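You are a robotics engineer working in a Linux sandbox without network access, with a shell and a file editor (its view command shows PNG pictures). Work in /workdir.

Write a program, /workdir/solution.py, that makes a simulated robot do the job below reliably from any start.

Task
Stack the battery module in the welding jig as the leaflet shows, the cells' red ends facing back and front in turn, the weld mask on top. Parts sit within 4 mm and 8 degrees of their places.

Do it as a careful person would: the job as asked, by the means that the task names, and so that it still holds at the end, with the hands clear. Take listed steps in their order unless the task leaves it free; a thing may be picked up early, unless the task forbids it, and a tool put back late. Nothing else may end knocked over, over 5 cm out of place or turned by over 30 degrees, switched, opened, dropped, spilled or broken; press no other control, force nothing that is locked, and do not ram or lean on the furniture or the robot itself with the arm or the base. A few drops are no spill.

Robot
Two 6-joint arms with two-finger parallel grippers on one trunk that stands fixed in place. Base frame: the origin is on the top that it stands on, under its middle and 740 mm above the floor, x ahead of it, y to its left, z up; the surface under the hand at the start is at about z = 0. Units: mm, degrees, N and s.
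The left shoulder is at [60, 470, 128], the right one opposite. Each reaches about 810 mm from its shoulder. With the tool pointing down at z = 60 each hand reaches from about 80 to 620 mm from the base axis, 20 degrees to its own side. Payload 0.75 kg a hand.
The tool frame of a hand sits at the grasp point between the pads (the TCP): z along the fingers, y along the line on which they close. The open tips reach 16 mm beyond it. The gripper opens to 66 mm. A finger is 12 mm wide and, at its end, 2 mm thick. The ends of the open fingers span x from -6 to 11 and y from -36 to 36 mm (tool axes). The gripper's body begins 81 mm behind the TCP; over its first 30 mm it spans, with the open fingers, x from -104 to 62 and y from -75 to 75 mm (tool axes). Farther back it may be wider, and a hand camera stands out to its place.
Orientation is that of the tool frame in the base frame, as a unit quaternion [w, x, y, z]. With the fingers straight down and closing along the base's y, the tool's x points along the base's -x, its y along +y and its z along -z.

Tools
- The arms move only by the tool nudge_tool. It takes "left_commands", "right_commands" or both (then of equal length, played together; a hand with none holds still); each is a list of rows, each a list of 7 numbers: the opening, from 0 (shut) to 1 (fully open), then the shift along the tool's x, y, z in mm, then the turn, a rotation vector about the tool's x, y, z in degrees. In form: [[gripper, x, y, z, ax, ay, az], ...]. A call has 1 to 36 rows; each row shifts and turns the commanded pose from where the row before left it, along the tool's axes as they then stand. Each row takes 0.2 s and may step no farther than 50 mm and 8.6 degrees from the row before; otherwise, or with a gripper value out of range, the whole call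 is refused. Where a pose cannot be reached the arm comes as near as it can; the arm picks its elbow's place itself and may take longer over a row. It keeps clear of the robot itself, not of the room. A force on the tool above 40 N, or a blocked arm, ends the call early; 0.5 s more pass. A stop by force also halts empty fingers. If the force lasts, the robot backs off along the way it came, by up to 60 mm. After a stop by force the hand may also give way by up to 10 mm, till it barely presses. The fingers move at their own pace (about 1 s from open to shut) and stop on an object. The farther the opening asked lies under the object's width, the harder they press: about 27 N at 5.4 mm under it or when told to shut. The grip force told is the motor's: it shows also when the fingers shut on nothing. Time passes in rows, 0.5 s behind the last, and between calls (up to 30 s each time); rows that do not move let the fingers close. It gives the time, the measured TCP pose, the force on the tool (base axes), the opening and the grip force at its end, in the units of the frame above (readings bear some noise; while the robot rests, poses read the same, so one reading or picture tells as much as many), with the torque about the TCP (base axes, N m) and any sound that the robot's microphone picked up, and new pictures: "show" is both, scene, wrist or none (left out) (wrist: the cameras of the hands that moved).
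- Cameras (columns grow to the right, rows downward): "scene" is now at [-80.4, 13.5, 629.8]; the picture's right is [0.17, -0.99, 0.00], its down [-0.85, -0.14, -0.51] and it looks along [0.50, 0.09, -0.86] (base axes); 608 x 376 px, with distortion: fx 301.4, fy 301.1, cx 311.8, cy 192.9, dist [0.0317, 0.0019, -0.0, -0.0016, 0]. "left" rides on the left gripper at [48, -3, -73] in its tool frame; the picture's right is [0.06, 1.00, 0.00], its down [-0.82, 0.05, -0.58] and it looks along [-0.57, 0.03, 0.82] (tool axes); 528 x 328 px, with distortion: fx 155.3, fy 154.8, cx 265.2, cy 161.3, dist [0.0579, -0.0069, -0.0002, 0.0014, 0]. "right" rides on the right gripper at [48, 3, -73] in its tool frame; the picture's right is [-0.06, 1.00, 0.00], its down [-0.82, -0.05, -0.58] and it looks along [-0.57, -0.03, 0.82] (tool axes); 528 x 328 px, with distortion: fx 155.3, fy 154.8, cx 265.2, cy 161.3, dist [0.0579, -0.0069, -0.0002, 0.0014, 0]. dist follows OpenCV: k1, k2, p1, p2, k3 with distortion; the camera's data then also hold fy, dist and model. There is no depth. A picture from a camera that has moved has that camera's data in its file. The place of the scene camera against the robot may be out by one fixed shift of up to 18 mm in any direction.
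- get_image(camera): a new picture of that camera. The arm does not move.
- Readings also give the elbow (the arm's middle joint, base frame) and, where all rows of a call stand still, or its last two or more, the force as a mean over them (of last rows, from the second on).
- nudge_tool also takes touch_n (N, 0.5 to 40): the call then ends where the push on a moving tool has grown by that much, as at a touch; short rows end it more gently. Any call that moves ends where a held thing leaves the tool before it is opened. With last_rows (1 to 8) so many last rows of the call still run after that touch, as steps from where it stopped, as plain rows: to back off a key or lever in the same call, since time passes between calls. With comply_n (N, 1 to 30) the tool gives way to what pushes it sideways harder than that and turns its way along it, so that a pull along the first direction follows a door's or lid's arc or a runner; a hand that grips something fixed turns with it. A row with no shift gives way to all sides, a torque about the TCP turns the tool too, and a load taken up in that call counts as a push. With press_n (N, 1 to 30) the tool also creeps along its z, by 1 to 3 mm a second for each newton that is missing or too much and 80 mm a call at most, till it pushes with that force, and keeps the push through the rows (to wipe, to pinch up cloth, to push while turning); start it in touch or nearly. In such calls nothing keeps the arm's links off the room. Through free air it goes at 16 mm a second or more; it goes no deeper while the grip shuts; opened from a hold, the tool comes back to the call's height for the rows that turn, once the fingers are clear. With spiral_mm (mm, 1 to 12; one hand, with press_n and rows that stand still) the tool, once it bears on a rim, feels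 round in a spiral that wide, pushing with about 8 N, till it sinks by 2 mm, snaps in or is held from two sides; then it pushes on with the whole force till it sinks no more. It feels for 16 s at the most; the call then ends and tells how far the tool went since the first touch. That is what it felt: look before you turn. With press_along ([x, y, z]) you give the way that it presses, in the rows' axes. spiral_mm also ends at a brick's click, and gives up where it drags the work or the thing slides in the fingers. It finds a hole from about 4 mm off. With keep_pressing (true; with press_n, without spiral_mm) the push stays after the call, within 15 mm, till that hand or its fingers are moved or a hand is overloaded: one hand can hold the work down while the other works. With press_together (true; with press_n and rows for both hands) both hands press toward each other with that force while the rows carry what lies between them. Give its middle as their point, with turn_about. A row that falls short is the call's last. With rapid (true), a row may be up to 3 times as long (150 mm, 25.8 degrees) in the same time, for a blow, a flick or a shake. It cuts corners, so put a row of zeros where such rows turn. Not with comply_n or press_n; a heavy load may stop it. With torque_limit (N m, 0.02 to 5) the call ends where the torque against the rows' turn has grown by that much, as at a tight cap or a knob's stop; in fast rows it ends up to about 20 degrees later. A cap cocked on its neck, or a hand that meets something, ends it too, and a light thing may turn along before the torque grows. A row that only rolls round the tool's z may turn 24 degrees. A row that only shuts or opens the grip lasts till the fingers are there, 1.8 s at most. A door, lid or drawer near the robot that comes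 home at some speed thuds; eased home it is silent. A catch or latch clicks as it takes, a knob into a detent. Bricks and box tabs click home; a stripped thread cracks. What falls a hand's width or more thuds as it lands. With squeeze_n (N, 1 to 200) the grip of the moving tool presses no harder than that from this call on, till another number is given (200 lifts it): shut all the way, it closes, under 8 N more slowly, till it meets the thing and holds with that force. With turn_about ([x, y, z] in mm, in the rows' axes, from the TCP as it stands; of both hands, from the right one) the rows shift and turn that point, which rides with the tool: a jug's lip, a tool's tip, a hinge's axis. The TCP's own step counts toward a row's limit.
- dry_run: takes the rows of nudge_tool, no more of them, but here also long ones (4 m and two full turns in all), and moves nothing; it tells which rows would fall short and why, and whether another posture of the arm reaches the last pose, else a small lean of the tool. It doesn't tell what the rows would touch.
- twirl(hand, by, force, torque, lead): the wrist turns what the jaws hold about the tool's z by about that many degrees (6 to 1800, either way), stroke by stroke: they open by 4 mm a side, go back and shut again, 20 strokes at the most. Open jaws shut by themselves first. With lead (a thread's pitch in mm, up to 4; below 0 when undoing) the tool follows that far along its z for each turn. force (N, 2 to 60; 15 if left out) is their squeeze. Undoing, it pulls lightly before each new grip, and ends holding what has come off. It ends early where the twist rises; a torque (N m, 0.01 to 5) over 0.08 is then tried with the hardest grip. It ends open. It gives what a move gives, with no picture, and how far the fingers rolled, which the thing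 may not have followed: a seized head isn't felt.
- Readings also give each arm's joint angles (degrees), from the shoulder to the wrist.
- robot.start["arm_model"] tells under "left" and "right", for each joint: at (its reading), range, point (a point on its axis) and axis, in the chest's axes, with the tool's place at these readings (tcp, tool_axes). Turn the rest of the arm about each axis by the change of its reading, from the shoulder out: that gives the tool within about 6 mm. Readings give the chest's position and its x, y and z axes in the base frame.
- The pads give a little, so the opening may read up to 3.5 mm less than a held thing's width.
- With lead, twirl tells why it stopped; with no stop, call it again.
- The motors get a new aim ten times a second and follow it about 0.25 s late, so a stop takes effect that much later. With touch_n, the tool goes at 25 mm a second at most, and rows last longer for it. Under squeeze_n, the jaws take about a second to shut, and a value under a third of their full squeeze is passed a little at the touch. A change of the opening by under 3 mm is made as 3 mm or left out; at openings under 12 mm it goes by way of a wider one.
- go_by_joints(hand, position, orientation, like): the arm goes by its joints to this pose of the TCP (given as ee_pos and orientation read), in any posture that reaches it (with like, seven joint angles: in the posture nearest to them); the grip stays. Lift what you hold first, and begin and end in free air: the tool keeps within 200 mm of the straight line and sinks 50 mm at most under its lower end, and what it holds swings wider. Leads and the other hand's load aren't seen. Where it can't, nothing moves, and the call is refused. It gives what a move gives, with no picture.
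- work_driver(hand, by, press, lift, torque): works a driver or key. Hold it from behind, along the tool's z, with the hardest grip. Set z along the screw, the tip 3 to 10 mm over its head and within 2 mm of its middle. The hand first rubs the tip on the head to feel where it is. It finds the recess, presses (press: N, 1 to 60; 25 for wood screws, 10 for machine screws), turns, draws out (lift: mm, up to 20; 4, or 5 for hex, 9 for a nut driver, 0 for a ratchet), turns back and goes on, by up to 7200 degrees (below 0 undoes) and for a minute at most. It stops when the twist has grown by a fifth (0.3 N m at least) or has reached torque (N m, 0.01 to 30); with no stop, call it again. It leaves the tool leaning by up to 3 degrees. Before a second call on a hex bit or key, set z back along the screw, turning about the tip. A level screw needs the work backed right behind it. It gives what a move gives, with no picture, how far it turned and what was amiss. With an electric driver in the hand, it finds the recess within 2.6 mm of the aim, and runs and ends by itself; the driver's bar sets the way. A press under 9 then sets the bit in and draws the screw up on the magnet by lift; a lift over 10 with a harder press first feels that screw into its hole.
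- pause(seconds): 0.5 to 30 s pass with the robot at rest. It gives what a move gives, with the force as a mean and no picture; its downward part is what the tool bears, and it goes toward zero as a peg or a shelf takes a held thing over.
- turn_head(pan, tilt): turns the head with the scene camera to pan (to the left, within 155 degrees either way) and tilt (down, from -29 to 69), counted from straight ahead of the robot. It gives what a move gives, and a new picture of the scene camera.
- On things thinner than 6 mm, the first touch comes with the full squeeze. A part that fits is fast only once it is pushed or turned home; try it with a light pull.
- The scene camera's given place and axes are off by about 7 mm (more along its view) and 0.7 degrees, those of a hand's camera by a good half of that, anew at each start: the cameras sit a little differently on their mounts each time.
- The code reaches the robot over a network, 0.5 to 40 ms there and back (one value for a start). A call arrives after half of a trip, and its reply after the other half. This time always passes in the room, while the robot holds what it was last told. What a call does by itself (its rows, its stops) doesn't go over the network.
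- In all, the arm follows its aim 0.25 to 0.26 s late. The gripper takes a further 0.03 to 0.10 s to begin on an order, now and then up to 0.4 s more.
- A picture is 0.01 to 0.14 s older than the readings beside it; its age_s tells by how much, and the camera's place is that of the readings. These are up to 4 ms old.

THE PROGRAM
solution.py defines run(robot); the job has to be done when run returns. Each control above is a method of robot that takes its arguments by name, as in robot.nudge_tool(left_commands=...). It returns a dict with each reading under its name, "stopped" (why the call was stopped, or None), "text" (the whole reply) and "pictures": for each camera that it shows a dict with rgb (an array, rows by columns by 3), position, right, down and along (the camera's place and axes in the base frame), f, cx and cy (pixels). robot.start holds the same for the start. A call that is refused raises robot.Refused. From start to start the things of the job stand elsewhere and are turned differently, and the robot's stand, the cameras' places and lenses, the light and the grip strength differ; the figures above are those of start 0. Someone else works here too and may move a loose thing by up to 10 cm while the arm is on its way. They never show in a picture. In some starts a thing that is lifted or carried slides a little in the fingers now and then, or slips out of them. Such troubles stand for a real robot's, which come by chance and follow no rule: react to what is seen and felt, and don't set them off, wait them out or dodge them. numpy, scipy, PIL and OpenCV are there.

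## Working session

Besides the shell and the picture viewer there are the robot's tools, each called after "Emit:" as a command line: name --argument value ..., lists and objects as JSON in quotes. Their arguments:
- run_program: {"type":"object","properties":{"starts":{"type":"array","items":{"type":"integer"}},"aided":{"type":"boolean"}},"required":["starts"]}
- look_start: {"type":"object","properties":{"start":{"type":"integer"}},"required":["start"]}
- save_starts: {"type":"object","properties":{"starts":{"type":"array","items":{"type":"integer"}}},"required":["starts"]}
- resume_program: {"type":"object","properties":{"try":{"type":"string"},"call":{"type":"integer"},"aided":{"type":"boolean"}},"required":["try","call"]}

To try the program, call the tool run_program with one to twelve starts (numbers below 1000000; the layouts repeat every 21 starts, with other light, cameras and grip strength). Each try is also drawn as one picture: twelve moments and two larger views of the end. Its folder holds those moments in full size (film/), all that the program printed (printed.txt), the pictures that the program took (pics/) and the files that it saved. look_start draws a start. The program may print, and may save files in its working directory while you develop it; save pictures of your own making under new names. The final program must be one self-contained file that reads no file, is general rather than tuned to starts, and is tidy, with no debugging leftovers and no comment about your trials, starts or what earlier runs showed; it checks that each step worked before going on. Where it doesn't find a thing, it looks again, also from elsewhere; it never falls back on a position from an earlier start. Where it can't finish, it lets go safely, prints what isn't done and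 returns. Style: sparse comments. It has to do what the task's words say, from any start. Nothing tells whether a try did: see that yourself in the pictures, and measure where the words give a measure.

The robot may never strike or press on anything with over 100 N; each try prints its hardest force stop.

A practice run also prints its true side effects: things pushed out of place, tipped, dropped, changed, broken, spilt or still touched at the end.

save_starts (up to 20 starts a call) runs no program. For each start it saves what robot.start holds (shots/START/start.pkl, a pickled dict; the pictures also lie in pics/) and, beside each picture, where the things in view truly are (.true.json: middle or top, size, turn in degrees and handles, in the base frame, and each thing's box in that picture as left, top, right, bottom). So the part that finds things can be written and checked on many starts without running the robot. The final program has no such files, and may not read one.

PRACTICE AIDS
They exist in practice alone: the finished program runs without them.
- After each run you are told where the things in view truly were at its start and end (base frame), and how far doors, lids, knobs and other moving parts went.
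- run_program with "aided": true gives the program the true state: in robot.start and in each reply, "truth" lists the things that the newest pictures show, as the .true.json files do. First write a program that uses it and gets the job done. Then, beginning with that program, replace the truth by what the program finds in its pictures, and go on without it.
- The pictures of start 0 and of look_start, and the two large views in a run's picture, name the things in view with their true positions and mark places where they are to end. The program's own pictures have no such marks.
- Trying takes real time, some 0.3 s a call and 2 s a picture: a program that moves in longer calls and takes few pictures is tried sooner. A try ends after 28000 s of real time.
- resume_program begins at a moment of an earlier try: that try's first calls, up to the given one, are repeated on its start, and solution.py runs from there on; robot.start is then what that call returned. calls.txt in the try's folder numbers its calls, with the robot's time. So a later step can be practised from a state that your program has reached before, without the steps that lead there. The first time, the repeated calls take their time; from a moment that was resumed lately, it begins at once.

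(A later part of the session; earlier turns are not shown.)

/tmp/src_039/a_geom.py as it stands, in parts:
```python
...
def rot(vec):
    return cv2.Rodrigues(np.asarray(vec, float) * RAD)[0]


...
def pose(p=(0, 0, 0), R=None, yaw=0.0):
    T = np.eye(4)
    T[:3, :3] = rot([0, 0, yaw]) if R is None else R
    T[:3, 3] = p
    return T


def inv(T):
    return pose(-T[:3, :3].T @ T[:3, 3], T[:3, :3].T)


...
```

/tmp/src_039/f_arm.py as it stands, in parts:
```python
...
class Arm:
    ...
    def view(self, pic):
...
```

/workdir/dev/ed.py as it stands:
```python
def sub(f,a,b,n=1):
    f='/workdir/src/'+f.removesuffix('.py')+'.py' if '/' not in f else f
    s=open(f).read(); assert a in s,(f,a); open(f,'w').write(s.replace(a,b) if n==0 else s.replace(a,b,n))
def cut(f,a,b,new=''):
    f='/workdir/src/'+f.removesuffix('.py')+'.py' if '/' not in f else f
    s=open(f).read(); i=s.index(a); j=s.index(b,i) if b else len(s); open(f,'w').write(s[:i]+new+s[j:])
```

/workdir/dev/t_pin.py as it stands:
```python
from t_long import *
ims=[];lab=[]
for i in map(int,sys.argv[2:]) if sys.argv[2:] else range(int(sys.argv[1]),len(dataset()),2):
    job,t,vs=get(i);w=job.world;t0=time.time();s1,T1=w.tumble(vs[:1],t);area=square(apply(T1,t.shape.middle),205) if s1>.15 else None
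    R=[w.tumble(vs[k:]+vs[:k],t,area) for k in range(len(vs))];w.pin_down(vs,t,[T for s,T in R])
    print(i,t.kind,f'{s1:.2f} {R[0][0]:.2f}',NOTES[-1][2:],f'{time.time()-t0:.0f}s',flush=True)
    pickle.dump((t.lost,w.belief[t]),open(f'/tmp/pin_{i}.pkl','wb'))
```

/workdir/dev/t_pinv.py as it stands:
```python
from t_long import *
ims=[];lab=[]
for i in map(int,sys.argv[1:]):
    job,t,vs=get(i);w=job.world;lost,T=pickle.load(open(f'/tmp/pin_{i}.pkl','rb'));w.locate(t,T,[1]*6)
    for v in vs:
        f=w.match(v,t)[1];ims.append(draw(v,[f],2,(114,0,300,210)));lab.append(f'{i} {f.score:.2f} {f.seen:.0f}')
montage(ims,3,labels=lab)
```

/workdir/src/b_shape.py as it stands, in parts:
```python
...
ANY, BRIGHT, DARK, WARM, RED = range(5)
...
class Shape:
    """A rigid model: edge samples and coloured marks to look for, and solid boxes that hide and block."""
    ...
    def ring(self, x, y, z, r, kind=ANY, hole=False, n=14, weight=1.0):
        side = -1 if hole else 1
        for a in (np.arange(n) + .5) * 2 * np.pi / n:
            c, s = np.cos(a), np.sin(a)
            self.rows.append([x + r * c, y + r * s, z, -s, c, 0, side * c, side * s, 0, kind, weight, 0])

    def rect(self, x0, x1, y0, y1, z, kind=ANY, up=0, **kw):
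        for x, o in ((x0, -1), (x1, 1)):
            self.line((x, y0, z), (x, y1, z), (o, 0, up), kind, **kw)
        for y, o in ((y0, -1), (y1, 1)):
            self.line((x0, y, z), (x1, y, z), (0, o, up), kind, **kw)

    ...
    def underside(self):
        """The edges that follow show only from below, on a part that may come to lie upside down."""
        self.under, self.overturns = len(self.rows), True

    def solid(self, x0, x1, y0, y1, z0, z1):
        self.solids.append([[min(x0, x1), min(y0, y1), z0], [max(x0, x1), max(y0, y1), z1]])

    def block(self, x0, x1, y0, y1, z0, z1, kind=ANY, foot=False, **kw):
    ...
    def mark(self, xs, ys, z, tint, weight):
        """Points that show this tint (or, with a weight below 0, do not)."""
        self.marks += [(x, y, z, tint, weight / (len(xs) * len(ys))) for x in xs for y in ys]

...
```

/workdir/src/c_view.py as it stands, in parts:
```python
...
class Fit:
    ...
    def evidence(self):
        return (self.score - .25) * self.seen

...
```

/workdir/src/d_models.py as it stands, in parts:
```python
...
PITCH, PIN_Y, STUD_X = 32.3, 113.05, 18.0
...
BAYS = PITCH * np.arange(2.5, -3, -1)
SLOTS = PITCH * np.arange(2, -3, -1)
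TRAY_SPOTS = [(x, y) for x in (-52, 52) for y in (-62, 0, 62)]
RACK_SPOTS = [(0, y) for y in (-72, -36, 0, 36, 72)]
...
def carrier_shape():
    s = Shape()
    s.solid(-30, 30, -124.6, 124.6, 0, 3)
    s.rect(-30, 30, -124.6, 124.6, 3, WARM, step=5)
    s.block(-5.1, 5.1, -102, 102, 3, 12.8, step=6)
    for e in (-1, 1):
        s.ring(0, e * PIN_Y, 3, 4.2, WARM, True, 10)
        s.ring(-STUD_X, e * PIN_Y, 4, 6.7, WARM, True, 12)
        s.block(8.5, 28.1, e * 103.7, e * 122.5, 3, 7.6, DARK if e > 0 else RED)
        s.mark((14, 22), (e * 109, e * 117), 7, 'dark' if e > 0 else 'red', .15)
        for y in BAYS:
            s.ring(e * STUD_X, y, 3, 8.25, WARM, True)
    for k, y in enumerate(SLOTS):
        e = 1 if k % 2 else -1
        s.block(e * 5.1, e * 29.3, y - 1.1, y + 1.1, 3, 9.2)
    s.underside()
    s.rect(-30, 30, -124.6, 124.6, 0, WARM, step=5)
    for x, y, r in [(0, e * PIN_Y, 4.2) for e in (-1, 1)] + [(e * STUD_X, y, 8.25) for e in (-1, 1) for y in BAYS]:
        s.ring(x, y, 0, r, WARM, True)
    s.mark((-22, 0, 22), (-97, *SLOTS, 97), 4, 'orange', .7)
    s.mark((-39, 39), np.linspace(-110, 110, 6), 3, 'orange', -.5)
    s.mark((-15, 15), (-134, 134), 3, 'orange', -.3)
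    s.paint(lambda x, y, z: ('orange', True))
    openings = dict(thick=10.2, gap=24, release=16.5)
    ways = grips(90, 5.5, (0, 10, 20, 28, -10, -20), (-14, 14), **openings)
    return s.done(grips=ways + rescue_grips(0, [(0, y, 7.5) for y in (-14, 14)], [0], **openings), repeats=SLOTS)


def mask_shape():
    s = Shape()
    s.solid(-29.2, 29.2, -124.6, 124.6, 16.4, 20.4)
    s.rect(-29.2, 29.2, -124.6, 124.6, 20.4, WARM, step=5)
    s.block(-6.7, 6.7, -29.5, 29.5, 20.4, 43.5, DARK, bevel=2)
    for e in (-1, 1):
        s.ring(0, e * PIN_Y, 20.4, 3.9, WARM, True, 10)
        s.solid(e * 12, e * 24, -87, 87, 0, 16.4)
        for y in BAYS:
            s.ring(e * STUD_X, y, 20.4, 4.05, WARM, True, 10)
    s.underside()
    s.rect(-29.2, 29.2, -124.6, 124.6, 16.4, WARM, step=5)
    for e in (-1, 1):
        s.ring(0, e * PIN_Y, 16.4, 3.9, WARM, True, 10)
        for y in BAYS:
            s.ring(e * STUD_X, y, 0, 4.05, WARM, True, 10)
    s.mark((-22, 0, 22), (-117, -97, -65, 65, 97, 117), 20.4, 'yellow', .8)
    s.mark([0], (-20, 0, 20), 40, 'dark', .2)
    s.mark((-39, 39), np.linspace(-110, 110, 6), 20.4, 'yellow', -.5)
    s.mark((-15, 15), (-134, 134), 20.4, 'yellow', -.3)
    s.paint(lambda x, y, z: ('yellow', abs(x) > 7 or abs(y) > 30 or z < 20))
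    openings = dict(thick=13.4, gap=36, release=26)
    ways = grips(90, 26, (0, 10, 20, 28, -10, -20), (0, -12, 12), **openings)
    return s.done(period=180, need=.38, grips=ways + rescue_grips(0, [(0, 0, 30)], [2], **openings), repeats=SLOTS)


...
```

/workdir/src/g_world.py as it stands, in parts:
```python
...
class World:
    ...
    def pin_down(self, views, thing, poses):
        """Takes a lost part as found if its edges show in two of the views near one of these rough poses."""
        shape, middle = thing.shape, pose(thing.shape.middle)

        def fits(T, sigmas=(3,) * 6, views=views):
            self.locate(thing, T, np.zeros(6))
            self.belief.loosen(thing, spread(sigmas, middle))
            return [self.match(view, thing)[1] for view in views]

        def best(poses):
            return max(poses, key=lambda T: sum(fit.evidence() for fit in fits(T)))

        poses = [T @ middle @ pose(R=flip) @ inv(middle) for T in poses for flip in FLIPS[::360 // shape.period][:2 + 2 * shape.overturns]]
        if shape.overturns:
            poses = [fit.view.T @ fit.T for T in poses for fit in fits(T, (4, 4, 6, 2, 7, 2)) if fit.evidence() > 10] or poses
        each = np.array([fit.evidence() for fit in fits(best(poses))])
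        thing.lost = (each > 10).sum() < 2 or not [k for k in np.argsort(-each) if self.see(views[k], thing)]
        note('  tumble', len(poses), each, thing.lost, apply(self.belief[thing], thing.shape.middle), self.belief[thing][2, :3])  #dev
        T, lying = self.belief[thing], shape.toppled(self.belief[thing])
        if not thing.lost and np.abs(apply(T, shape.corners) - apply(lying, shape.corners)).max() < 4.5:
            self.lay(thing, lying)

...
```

View /workdir/pics/a.png

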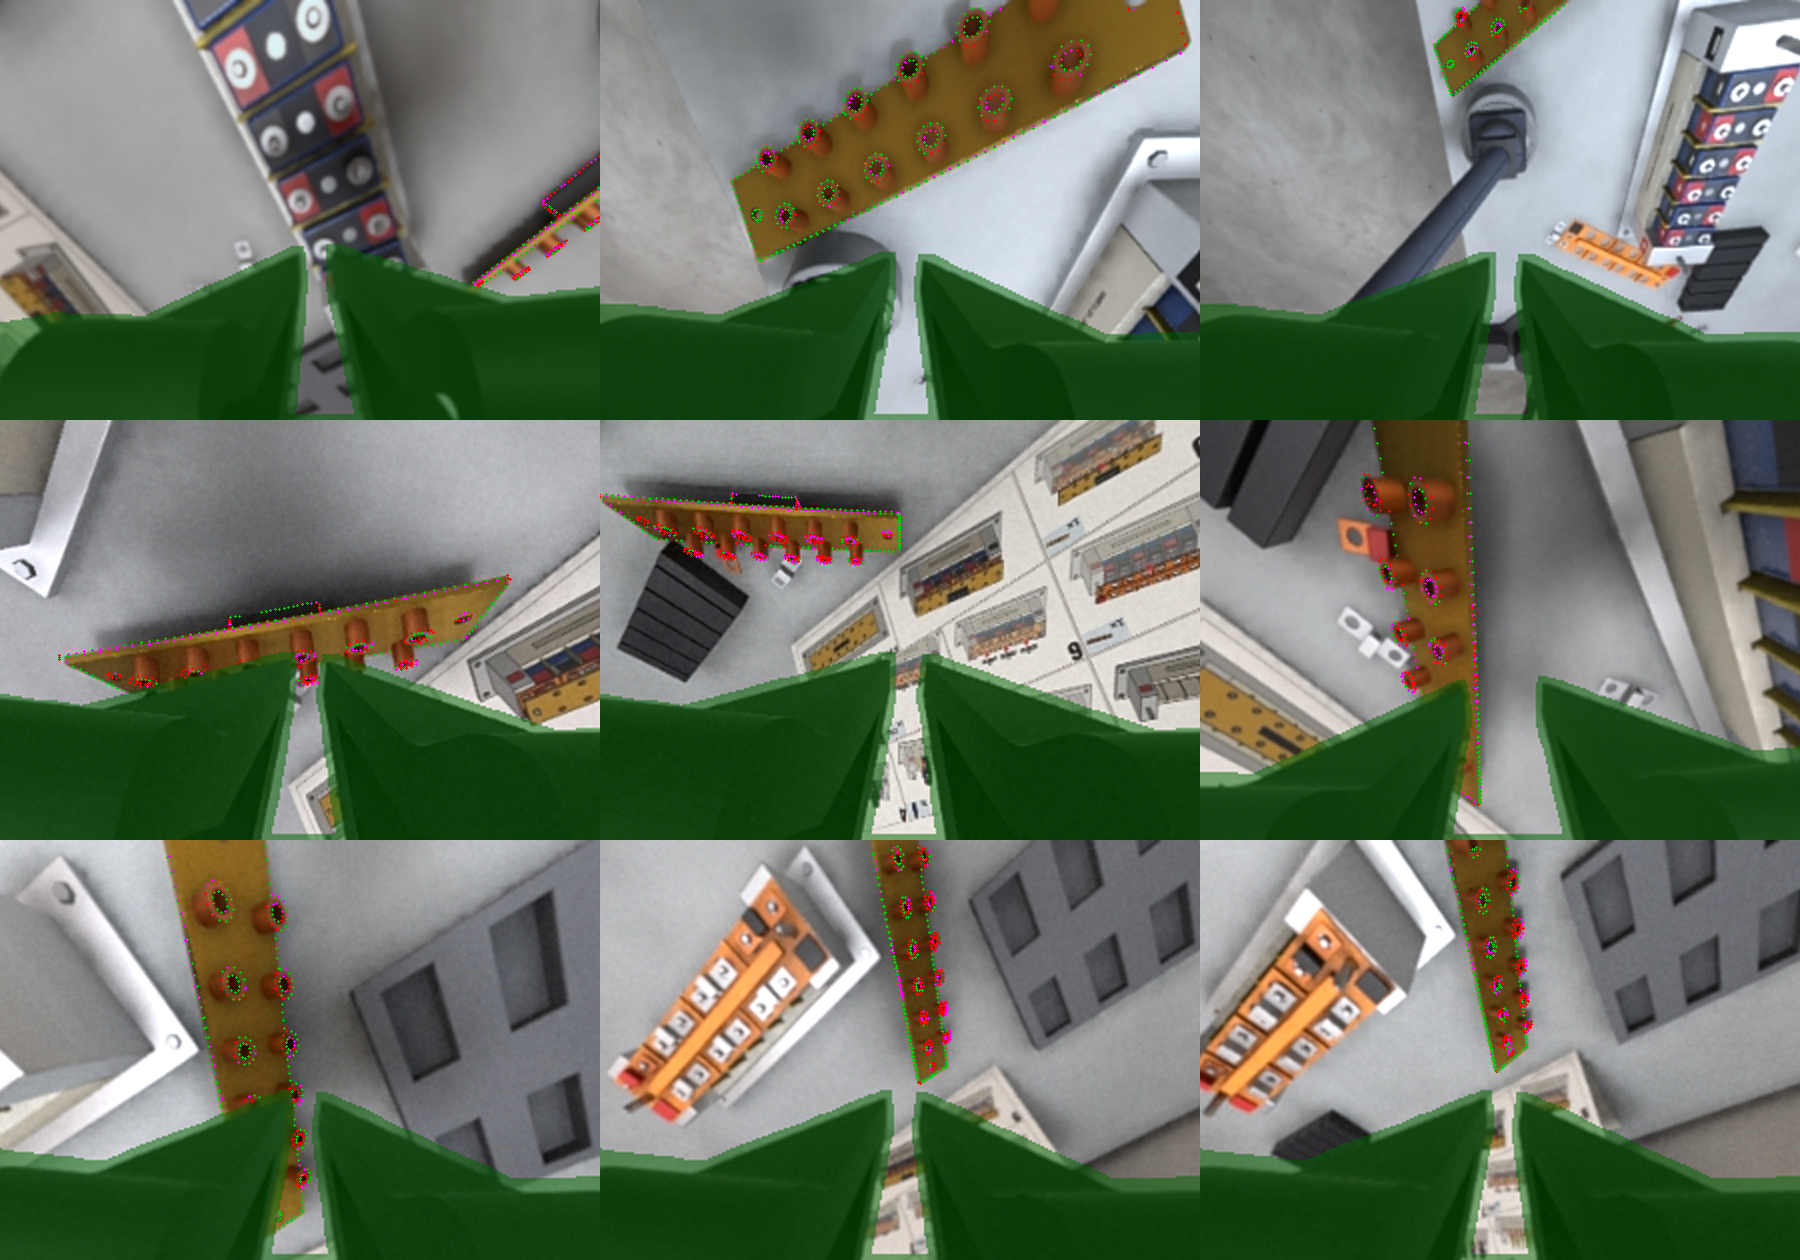

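```bash
cd /workdir/dev; cat > /tmp/e.py <<'EOF'
from ed import *
cut('d_models', "def mask_shape():", "    s.mark((-22, 0, 22), (-117", """def mask_shape():
    s = Shape()
    s.solid(-29.2, 29.2, -124.6, 124.6, 16.4, 20.4)
    s.rect(-29.2, 29.2, -124.6, 124.6, 20.4, WARM, step=5)
    s.block(-6.7, 6.7, -29.5, 29.5, 20.4, 43.5, DARK, bevel=2)
    for x, y in PINS:
        s.ring(x, y, 20.4, 3.9, WARM, True, 10)
    for x, y in STUDS:
        s.ring(x, y, 20.4, 4.05, WARM, True, 10)
        s.solid(x - 5, x + 5, y - 5, y + 5, 0, 16.4)
    s.underside()
    s.rect(-29.2, 29.2, -124.6, 124.6, 16.4, WARM, -1, step=5)
    for x, y in PINS:
        s.ring(x, y, 16.4, 3.9, WARM, True, 10)
    for x, y in STUDS:
        s.ring(x, y, 0, 3.8, WARM, True, 10, .4)
""")
sub('d_models', """    s.rect(-30, 30, -124.6, 124.6, 0, WARM, step=5)
    for x, y, r in [(0, e * PIN_Y, 4.2) for e in (-1, 1)] + [(e * STUD_X, y, 8.25) for e in (-1, 1) for y in BAYS]:
        s.ring(x, y, 0, r, WARM, True)
""", """    s.rect(-30, 30, -124.6, 124.6, 0, WARM, -1, step=5)
    for x, y in PINS + STUDS:
        s.ring(x, y, 0, 8.25 if x else 4.2, WARM, True)
""")
sub('d_models', "TRAY_SPOTS =", "PINS, STUDS = [(0, -PIN_Y), (0, PIN_Y)], list(itertools.product((-STUD_X, STUD_X), BAYS))\nTRAY_SPOTS =")
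sub('g_world', """        if shape.overturns:
            poses = [fit.view.T @ fit.T for T in poses for fit in fits(T, (4, 4, 6, 2, 7, 2)) if fit.evidence() > 10] or poses
        each = np.array([fit.evidence() for fit in fits(best(poses))])
""", """        for _ in range(2 * shape.overturns):
            T = best([fit.view.T @ fit.T for T in poses for fit in fits(T, (4, 4, 6, 2, 7, 2)) if fit.evidence() > 10] or poses)
            poses = [T, *(T @ middle @ move @ inv(middle) for e in (-1, 1) for move in (pose([0, e * PITCH, 0]), pose(R=rot([0, e * 12, 0]))))]
        each = np.array([fit.evidence() for fit in fits(best(poses))])
""")
EOF
PYTHONPATH=. python /tmp/e.py
(OMP_NUM_THREADS=1 python t_pin.py 0 4 9 18 3 12 16 26 1 8 > /tmp/p0.txt 2>&1 &  OMP_NUM_THREADS=1 python t_pin.py 1 45 30 33 27 38 39 24 40 > /tmp/p1.txt 2>&1; wait); sort -n /tmp/p0.txt /tmp/p1.txt; python t_pinv.py 9 45 12
```

```text
1 carrier 0.83 0.72   tumble 5 [149.    85.97  78.91] False [ 198.03 -240.32   13.73] [-0.25  0.01 -0.97] 31s
3 mask 0.60 0.57   tumble 5 [45.06 56.89 86.52] False [387.39 145.46  26.32] [ 0.01 -0.01 -1.  ] 26s
4 carrier 0.07 0.03   tumble 5 [-1.28 -2.46 54.81] True [ 34.68 -94.8   39.23] [-0.97  0.03 -0.25] 20s
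8 carrier 0.68 0.70   tumble 5 [109.41 117.36 146.04] False [146.72  62.12  13.01] [ 0.07  0.   -1.  ] 36s
9 mask 0.26 0.41   tumble 5 [41.24 31.96 20.26] False [423.69  -5.81  23.83] [ 0.66  0.   -0.75] 25s
12 mask 0.45 0.47   tumble 5 [42.72 57.09] False [258.76 126.55 158.88] [ 0.03 -0.03  1.  ] 14s
16 mask 0.44 0.49   tumble 5 [ 32.39  20.15 126.43] False [159.09  44.29 155.28] [-0.22  0.41  0.89] 22s
18 mask 0.08 0.72   tumble 5 [44.06 40.88 15.72] False [ 47.04 127.77  21.08] [ 0.75  0.01 -0.66] 24s
24 carrier 0.62 0.61   tumble 5 [ 51.81 108.66  61.4 ] False [112.02 -28.    53.  ] [-0.    0.55  0.83] 37s
26 mask 0.68 0.56   tumble 5 [41.92  7.53 73.78] False [246.99 -24.2  153.77] [ 0.2  -0.05  0.98] 21s
27 mask 0.65 0.67   tumble 5 [38.65 46.24 34.12] False [89.45 -3.91 55.33] [ 0.48 -0.31  0.82] 26s
30 mask 0.38 0.42   tumble 5 [50.22 29.3  49.34] False [323.54 120.41  23.86] [ 0.38  0.01 -0.92] 26s
33 mask 0.46 0.53   tumble 5 [35.67 43.08 40.1 ] False [146.04 -30.63  26.28] [-0.01 -0.01 -1.  ] 25s
38 mask 0.95 0.50   tumble 5 [108.35  24.56  72.04] False [87.13 83.62 17.96] [-0.01 -0.    1.  ] 24s
39 carrier 0.73 0.50   tumble 5 [34.6  68.57 43.98] False [301.77 -41.76 106.01] [0.25 0.41 0.87] 29s
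40 carrier 0.15 0.60   tumble 5 [ 17.05  71.61 158.95] False [284.81 -59.69 117.72] [-0.29 -0.32  0.9 ] 31s
45 mask 0.55 0.56   tumble 5 [25.78 22.85 18.38] False [336.43 243.51  19.14] [-0.72  0.02 -0.7 ] 24s
```

View /workdir/pics/a.png

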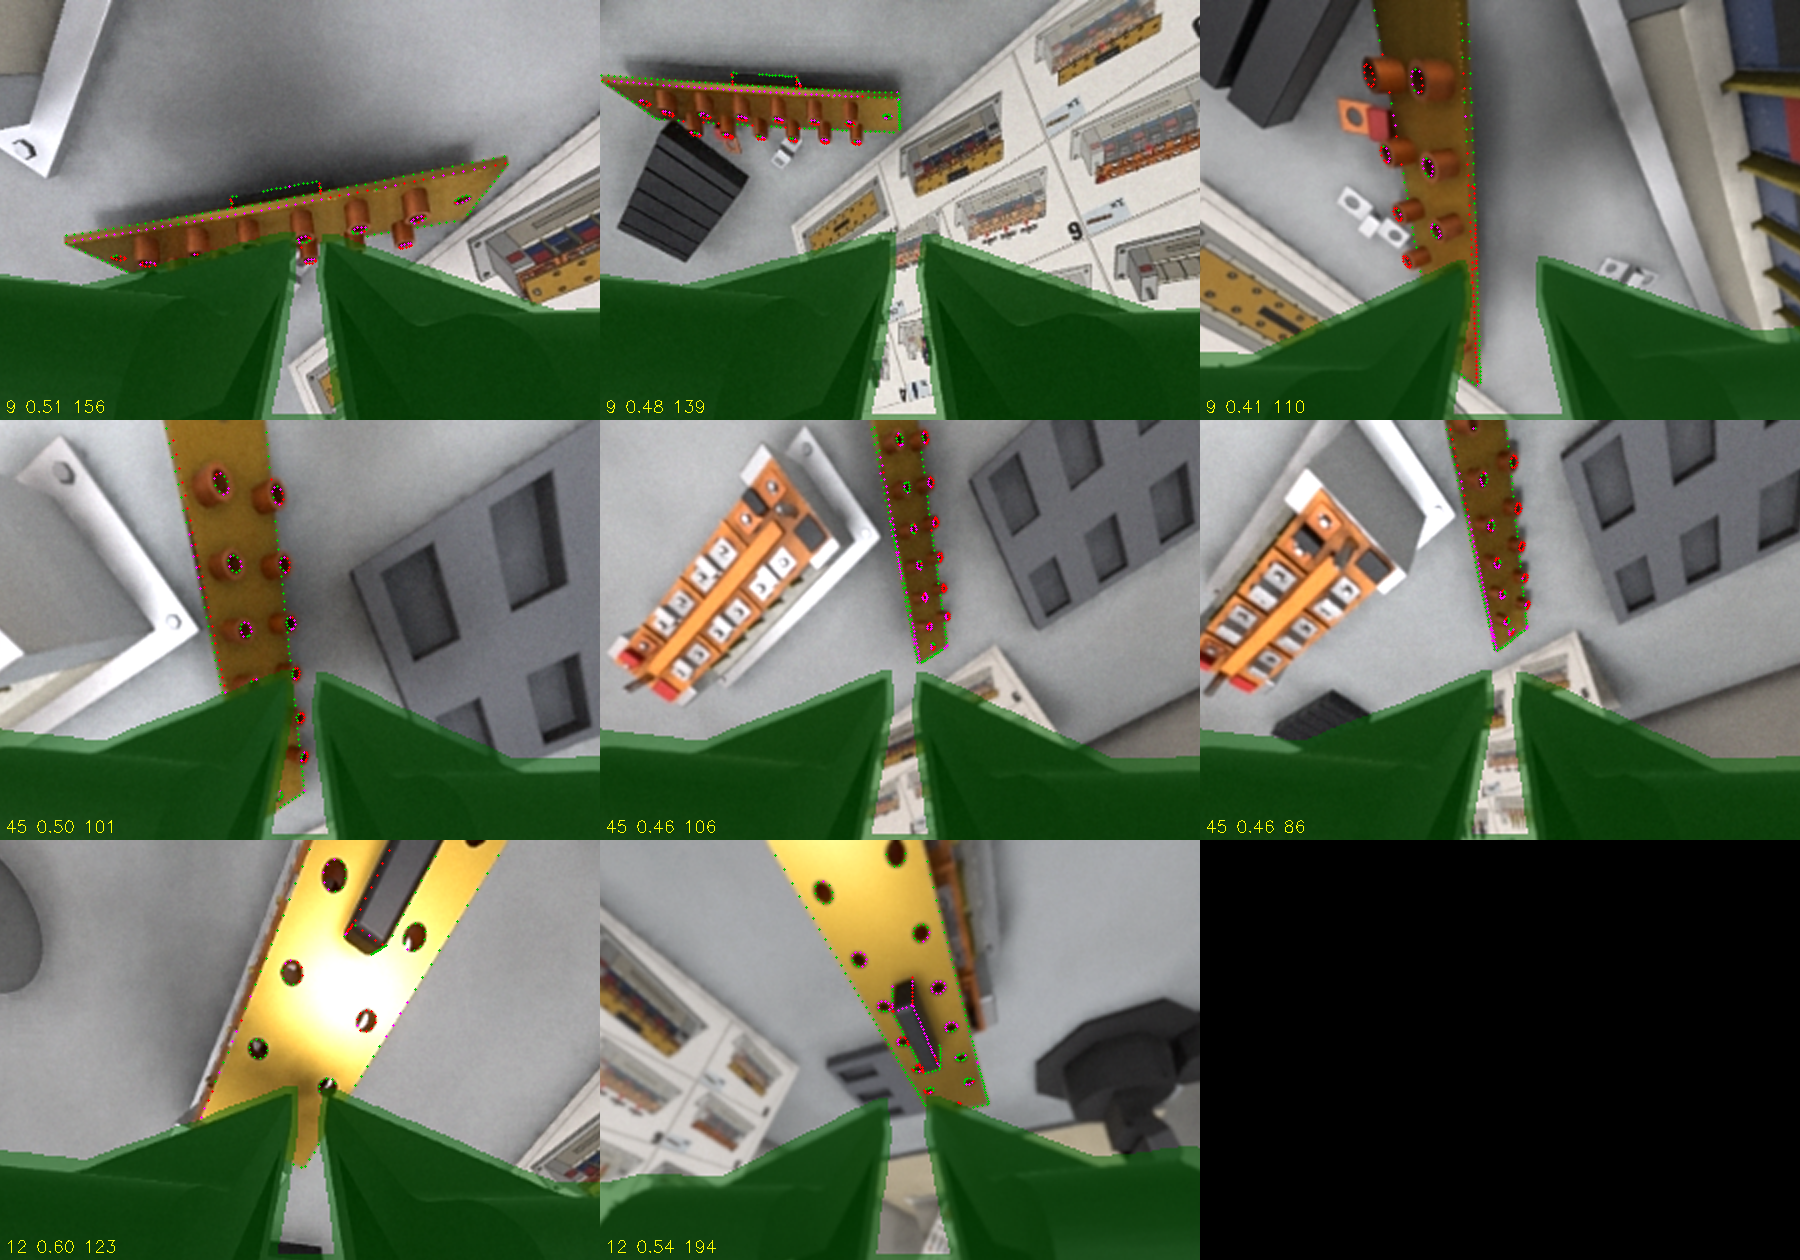

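```bash
cd /workdir/dev; cat ../src/a_geom.py | sed -n 1,110p; cat t_mc.py
```

```text
import contextlib
import heapq
import itertools
import re

import cv2
import numpy as np
from scipy.spatial.transform import Rotation

RAD = np.pi / 180
UP = np.array([0, 0, 1.0])


# ---------------------------------------------------------------- geometry

def rot(vec):
    return cv2.Rodrigues(np.asarray(vec, float) * RAD)[0]


def rotvec(R):
    return Rotation.from_matrix(R).as_rotvec(degrees=True)


def pose(p=(0, 0, 0), R=None, yaw=0.0):
    T = np.eye(4)
    T[:3, :3] = rot([0, 0, yaw]) if R is None else R
    T[:3, 3] = p
    return T


def inv(T):
    return pose(-T[:3, :3].T @ T[:3, 3], T[:3, :3].T)


def apply(T, X):
    return np.asarray(X, float) @ T[:3, :3].T + T[:3, 3]


def twist(x):
    return pose(x[:3], rot(x[3:]))


def untwist(T):
    return np.r_[T[:3, 3], rotvec(T[:3, :3])]


def skew(v):
    return np.array([[0, -v[2], v[1]], [v[2], 0, -v[0]], [-v[1], v[0], 0.0]])


def adjoint(T):
    R = T[:3, :3]
    return np.block([[R, skew(T[:3, 3]) @ R * RAD], [np.zeros((3, 3)), R]])


def spread(sigmas, frame=None):
    """Covariance of a small motion (mm, degrees) whose sigmas are given in `frame`."""
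    A = np.diag(np.asarray(sigmas, float))
    if frame is not None:
        A = adjoint(frame) @ A
    return A @ A.T


def yaw_of(T):
    return np.degrees(np.arctan2(T[1, 0] - T[0, 1], T[0, 0] + T[1, 1]))


def wrap(a, period=360):
    return (a + period / 2) % period - period / 2


def flat(T, z=None):
    return pose([T[0, 3], T[1, 3], T[2, 3] if z is None else z], yaw=yaw_of(T))


def tilt_of(T):
    return np.degrees(np.arccos(np.clip(T[2, 2], -1, 1)))


def upright(T):
    return tilt_of(T) < 7


def norm(v, axis=None):
    return np.linalg.norm(v, axis=axis)


def unit(v):
    return v / (norm(v) + 1e-9)


def rigid(R):
    u, _, v = np.linalg.svd(np.asarray(R, float))
    return u @ v


def ramp(x, a, b):
    return np.clip((x - a) / (b - a), 0, 1)


def square(middle, half):
    return middle[0] - half, middle[0] + half, middle[1] - half, middle[1] + half


def raised(T, height, up=UP):
    return pose(height * up) @ T
from fake import *
import core,fake
def middle(t): return getattr(t.shape,'middle',np.array([0,0,7.]))
def getjob(run,left):
    L=load(run);fake.start=lambda i:L['start'];r=Fake(0)
    for c,s in L['states'].items():
        job=restore(s,r)
        if len(job.todo)==left: break
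    else: return None
    r.body=job.body;r.dry=0;job.tested={}
    for t in job.world.things: t.tried=[]
    for a in job.arms: r.q[a.hand]=a.q.copy();r.c[a.hand]=np.array(a.command);a.parked=True
    return job
def sim(job,t,place,log):
    w=job.world
    def pick(arm,th,g):
        log.append(f'{arm.hand[0]}{g.lean:.0f}/{g.thick:.0f}{"s" if g.skew else ""}')
        job.belief.set(th,inv(g.T),SURE);th.holder,th.base,arm.held,arm.grip=arm,None,th,g
    def put(arm,p,turn=0):
        th=arm.held;th.holder=arm.held=None;th.place=p;w.locate(th,p.T@pose(yaw=turn),ROUGH,p.base);log.append('J' if p is place else f'({p.T[0,3]:.0f},{p.T[1,3]:.0f},t{tilt_of(p.T):.0f})')
    job.pick,job.put=pick,put
    for k in range(6):
        try: job.bring([t],place)
        except Trouble as e: log.append('!'+str(e)[:12]);return False
        if t.place is place: return True
    return False
def drop(job,t,rng,rests):
    w=job.world;a=w.where(t)[:2,3];b=job.belief[job.jig][:2,3];room=Room(w,[t]);balls=shape_balls(t.shape)
    while True:
        p=a+(b-a)*rng.uniform(0,1)+rng.normal(size=2)*70
        R=pose(yaw=rng.uniform(0,360))@rests[rng.integers(len(rests))]
        T=pose([*(p-apply(R,middle(t))[:2]),0])@R
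        if room.clearance(T,balls,floor=False)>2 and p[0]>-20 and foot_gap(apply(T,balls[:,:3])).min()>-5: return T
if __name__=='__main__':
    kind=sys.argv[1];n=int(sys.argv[2]);seed=int(sys.argv[3]);only=[int(x) for x in sys.argv[4:]]
    runs=['028_start%d'%i for i in(43,49,69,72,54,68,60,61,57)];ok=0
    for i in only or range(n):
        rng=np.random.default_rng(seed*1000+i);run=runs[i%len(runs)]
        job=getjob(run,int(rng.integers(*{'cell':(10,16),'link':(4,9)}[kind])));w=job.world
        t=next((t for t in w.known() if t.kind==kind and not t.done),None)
        if not t: continue
        T=drop(job,t,rng,t.shape.rests[kind=='cell':]);w.locate(t,T,ROUGH);t.handled=True
        log=[];t0=time.time();res=sim(job,t,job.todo[0][1],log);ok+=res
        print(i,run[9:],apply(T,middle(t)).round(),T[:3,2].round(1),'OK' if res else 'FAIL',' '.join(log),'dry',job.robot.dry,f'{time.time()-t0:.0f}s',flush=True)
    print(ok)
```

```bash
cd /workdir; wc -l src/*.py; ls runs | tail -15; cat build.py
```

```text
   106 src/a_geom.py
   111 src/b_shape.py
   288 src/c_view.py
   272 src/d_models.py
   116 src/e_kin.py
   275 src/f_arm.py
   338 src/g_world.py
   244 src/h_rig.py
   561 src/i_job.py
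  2311 total
039_start97
039_start98
039_start99
040_start110
040_start111
040_start112
040_start113
040_start114
040_start115
040_start116
040_start117
040_start118
040_start119
040_start120
040_start121
import sys,glob
src=''.join(open(f).read() for f in sorted(glob.glob('/workdir/src/*.py')))
if 'final' in sys.argv:
    src=''.join(l for l in src.splitlines(True) if not l.rstrip().endswith('#dev'))
else:
    src+='\n\n'+open('/workdir/dev/hook.py').read()+'\nreal_run=run\n'
    for f in sys.argv[1:]: src+=open(f).read()
    src+='\ndef run(robot): dev_run(robot, real_run)\n'
open('/workdir/solution.py','w').write(src)
compile(src,'solution.py','exec');print(len(src.splitlines()),'lines')
```

```bash
cd /workdir; cat src/a_geom.py src/b_shape.py
```

```text
import contextlib
import heapq
import itertools
import re

import cv2
import numpy as np
from scipy.spatial.transform import Rotation

RAD = np.pi / 180
UP = np.array([0, 0, 1.0])


# ---------------------------------------------------------------- geometry

def rot(vec):
    return cv2.Rodrigues(np.asarray(vec, float) * RAD)[0]


def rotvec(R):
    return Rotation.from_matrix(R).as_rotvec(degrees=True)


def pose(p=(0, 0, 0), R=None, yaw=0.0):
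    T = np.eye(4)
    T[:3, :3] = rot([0, 0, yaw]) if R is None else R
    T[:3, 3] = p
    return T


def inv(T):
    return pose(-T[:3, :3].T @ T[:3, 3], T[:3, :3].T)


def apply(T, X):
    return np.asarray(X, float) @ T[:3, :3].T + T[:3, 3]


def twist(x):
    return pose(x[:3], rot(x[3:]))


def untwist(T):
    return np.r_[T[:3, 3], rotvec(T[:3, :3])]


def skew(v):
    return np.array([[0, -v[2], v[1]], [v[2], 0, -v[0]], [-v[1], v[0], 0.0]])


def adjoint(T):
    R = T[:3, :3]
    return np.block([[R, skew(T[:3, 3]) @ R * RAD], [np.zeros((3, 3)), R]])


def spread(sigmas, frame=None):
    """Covariance of a small motion (mm, degrees) whose sigmas are given in `frame`."""
    A = np.diag(np.asarray(sigmas, float))
    if frame is not None:
        A = adjoint(frame) @ A
    return A @ A.T


def yaw_of(T):
    return np.degrees(np.arctan2(T[1, 0] - T[0, 1], T[0, 0] + T[1, 1]))


def wrap(a, period=360):
    return (a + period / 2) % period - period / 2


def flat(T, z=None):
    return pose([T[0, 3], T[1, 3], T[2, 3] if z is None else z], yaw=yaw_of(T))


def tilt_of(T):
    return np.degrees(np.arccos(np.clip(T[2, 2], -1, 1)))


def upright(T):
    return tilt_of(T) < 7


def norm(v, axis=None):
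    return np.linalg.norm(v, axis=axis)


def unit(v):
    return v / (norm(v) + 1e-9)


def rigid(R):
    u, _, v = np.linalg.svd(np.asarray(R, float))
    return u @ v


def ramp(x, a, b):
    return np.clip((x - a) / (b - a), 0, 1)


def square(middle, half):
    return middle[0] - half, middle[0] + half, middle[1] - half, middle[1] + half


def raised(T, height, up=UP):
    return pose(height * up) @ T


# ---------------------------------------------------------------- shapes

ANY, BRIGHT, DARK, WARM, RED = range(5)
CHANNEL = np.array([[0, 0, 0], [.4, .4, .2], [-.4, -.4, -.2], [.7, .4, -1.1], [1.2, -1.2, 0]], np.float32)


class Shape:
    """A rigid model: edge samples and coloured marks to look for, and solid boxes that hide and block."""

    def __init__(self, step=3.0):
        self.step = step
        self.rows, self.solids, self.marks, self.skin = [], [], [], []
        self.under, self.overturns = np.inf, False

    def count(self, n):
        return int(n) + 2

    def line(self, a, b, out=(0, 0, 0), kind=ANY, trim=1.5, step=None, weight=1.0, bevel=0.0):
        a, b = np.array(a, float), np.array(b, float)
        length = norm(b - a)
        t = (b - a) / length
        trim = min(trim, length / 3)
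        for s in np.linspace(trim, length - trim, self.count((length - 2 * trim) / (step or self.step))):
            self.rows.append([*(a + s * t), *t, *out, kind, weight, bevel])

    def ring(self, x, y, z, r, kind=ANY, hole=False, n=14, weight=1.0):
        side = -1 if hole else 1
        for a in (np.arange(n) + .5) * 2 * np.pi / n:
            c, s = np.cos(a), np.sin(a)
            self.rows.append([x + r * c, y + r * s, z, -s, c, 0, side * c, side * s, 0, kind, weight, 0])

    def rect(self, x0, x1, y0, y1, z, kind=ANY, up=0, **kw):
        for x, o in ((x0, -1), (x1, 1)):
            self.line((x, y0, z), (x, y1, z), (o, 0, up), kind, **kw)
        for y, o in ((y0, -1), (y1, 1)):
            self.line((x0, y, z), (x1, y, z), (0, o, up), kind, **kw)

    def rod(self, x, y, z0, z1, r, kind=ANY):
        for z in np.linspace(z0, z1, self.count((z1 - z0) / self.step)):
            for side in (-r, r):
                self.rows.append([x, y, z, 0, 0, 1, 0, 0, 0, kind, 1, side])

    def underside(self):
        """The edges that follow show only from below, on a part that may come to lie upside down."""
        self.under, self.overturns = len(self.rows), True

    def solid(self, x0, x1, y0, y1, z0, z1):
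        self.solids.append([[min(x0, x1), min(y0, y1), z0], [max(x0, x1), max(y0, y1), z1]])

    def block(self, x0, x1, y0, y1, z0, z1, kind=ANY, foot=False, **kw):
        (x0, x1), (y0, y1) = sorted((x0, x1)), sorted((y0, y1))
        self.solid(x0, x1, y0, y1, z0, z1)
        self.rect(x0, x1, y0, y1, z1, kind, 1, **kw)
        if foot:
            self.rect(x0, x1, y0, y1, z0, kind, -1, **kw)
        if z1 - z0 > 8:
            for x, ox in ((x0, -1), (x1, 1)):
                for y, oy in ((y0, -1), (y1, 1)):
                    self.line((x, y, z0), (x, y, z1), (ox, oy, 0), kind, **kw)

    def mark(self, xs, ys, z, tint, weight):
        """Points that show this tint (or, with a weight below 0, do not)."""
        self.marks += [(x, y, z, tint, weight / (len(xs) * len(ys))) for x in xs for y in ys]

    def paint(self, colour):
        """Covers the first box with patches, seen from its middle; `colour` gives the tint of a place and whether it shows."""
        low, high = np.array(self.solids[0])
        size, self.middle = high - low, (low + high) / 2
        for axis, side in itertools.product(range(3), (-1, 1)):
            normal, counts = side * np.eye(3)[axis], np.where(np.arange(3) == axis, 1, np.ceil(size / 14)).astype(int)
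            for cell in np.ndindex(*counts):
                point = ((np.array(cell) + .5) / counts - .5 + normal / 2) * size
                self.skin.append((point, normal * np.prod(size / counts) / size[axis], *colour(*point + self.middle)))

    def resting(self, turn):
        """The pose in which the shape, turned so, lies on the table with its middle over the origin."""
        X = self.corners.reshape(-1, 3) @ rot(turn).T
        return pose(-np.r_[(X.min(0) + X.max(0))[:2] / 2, X[:, 2].min()], rot(turn))

    def toppled(self, T):
        """The pose in which the shape comes to lie if it tips over from pose T."""
        axis = np.abs(T[2, :3]).argmax()
        up = T[:3, axis] * np.sign(T[2, axis])
        rest = self.resting(rotvec(rot(np.cross(up, UP) / np.sinc(np.arccos(min(up[2], 1)) / np.pi) / RAD) @ T[:3, :3]))
        return pose(apply(T, self.corners.mean((0, 1))) * [1, 1, 0]) @ rest

    def done(self, period=360, grips=(), holds=None, hollow=False, need=.42, lies=(), repeats=()):
        r = np.array(self.rows, float).reshape(-1, 12)
        self.point, self.along, self.out = r[:, :3], r[:, 3:6], r[:, 6:9]
        self.kind, self.weight, self.radius = r[:, 9].astype(int), r[:, 10], r[:, 11]
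        self.boxes = np.array(self.solids, float).reshape(-1, 2, 3)
        self.corners = np.stack([self.boxes[:, list(c), [0, 1, 2]] for c in np.ndindex(2, 2, 2)], 1)
        x, y, self.top = self.boxes[:, 1].max(0, initial=0)
        self.foot = np.array([(a, b, 0) for a in (-x, x) for b in (-y, y)])
        self.rests = [np.eye(4), *map(self.resting, lies)]
        self.repeats = repeats
        self.period, self.grips, self.holds, self.hollow, self.need = period, grips, holds, hollow, need
        return self


def blocked(eye, X, boxes, grow=-0.25):
    """Which of the sight lines from eye to X pass through one of the boxes."""
    if not len(boxes) or not len(X):
        return np.zeros(len(X), bool)
    d = X - eye
    k = (1 / np.where(np.abs(d) < 1e-6, 1e-6, d))[:, None]
    a, b = (boxes[:, 0] - grow - eye) * k, (boxes[:, 1] + grow - eye) * k
    near, far = np.minimum(a, b).max(2), np.maximum(a, b).min(2)
    return ((near < far) & (far > 0) & (near < 1)).any(1)
```

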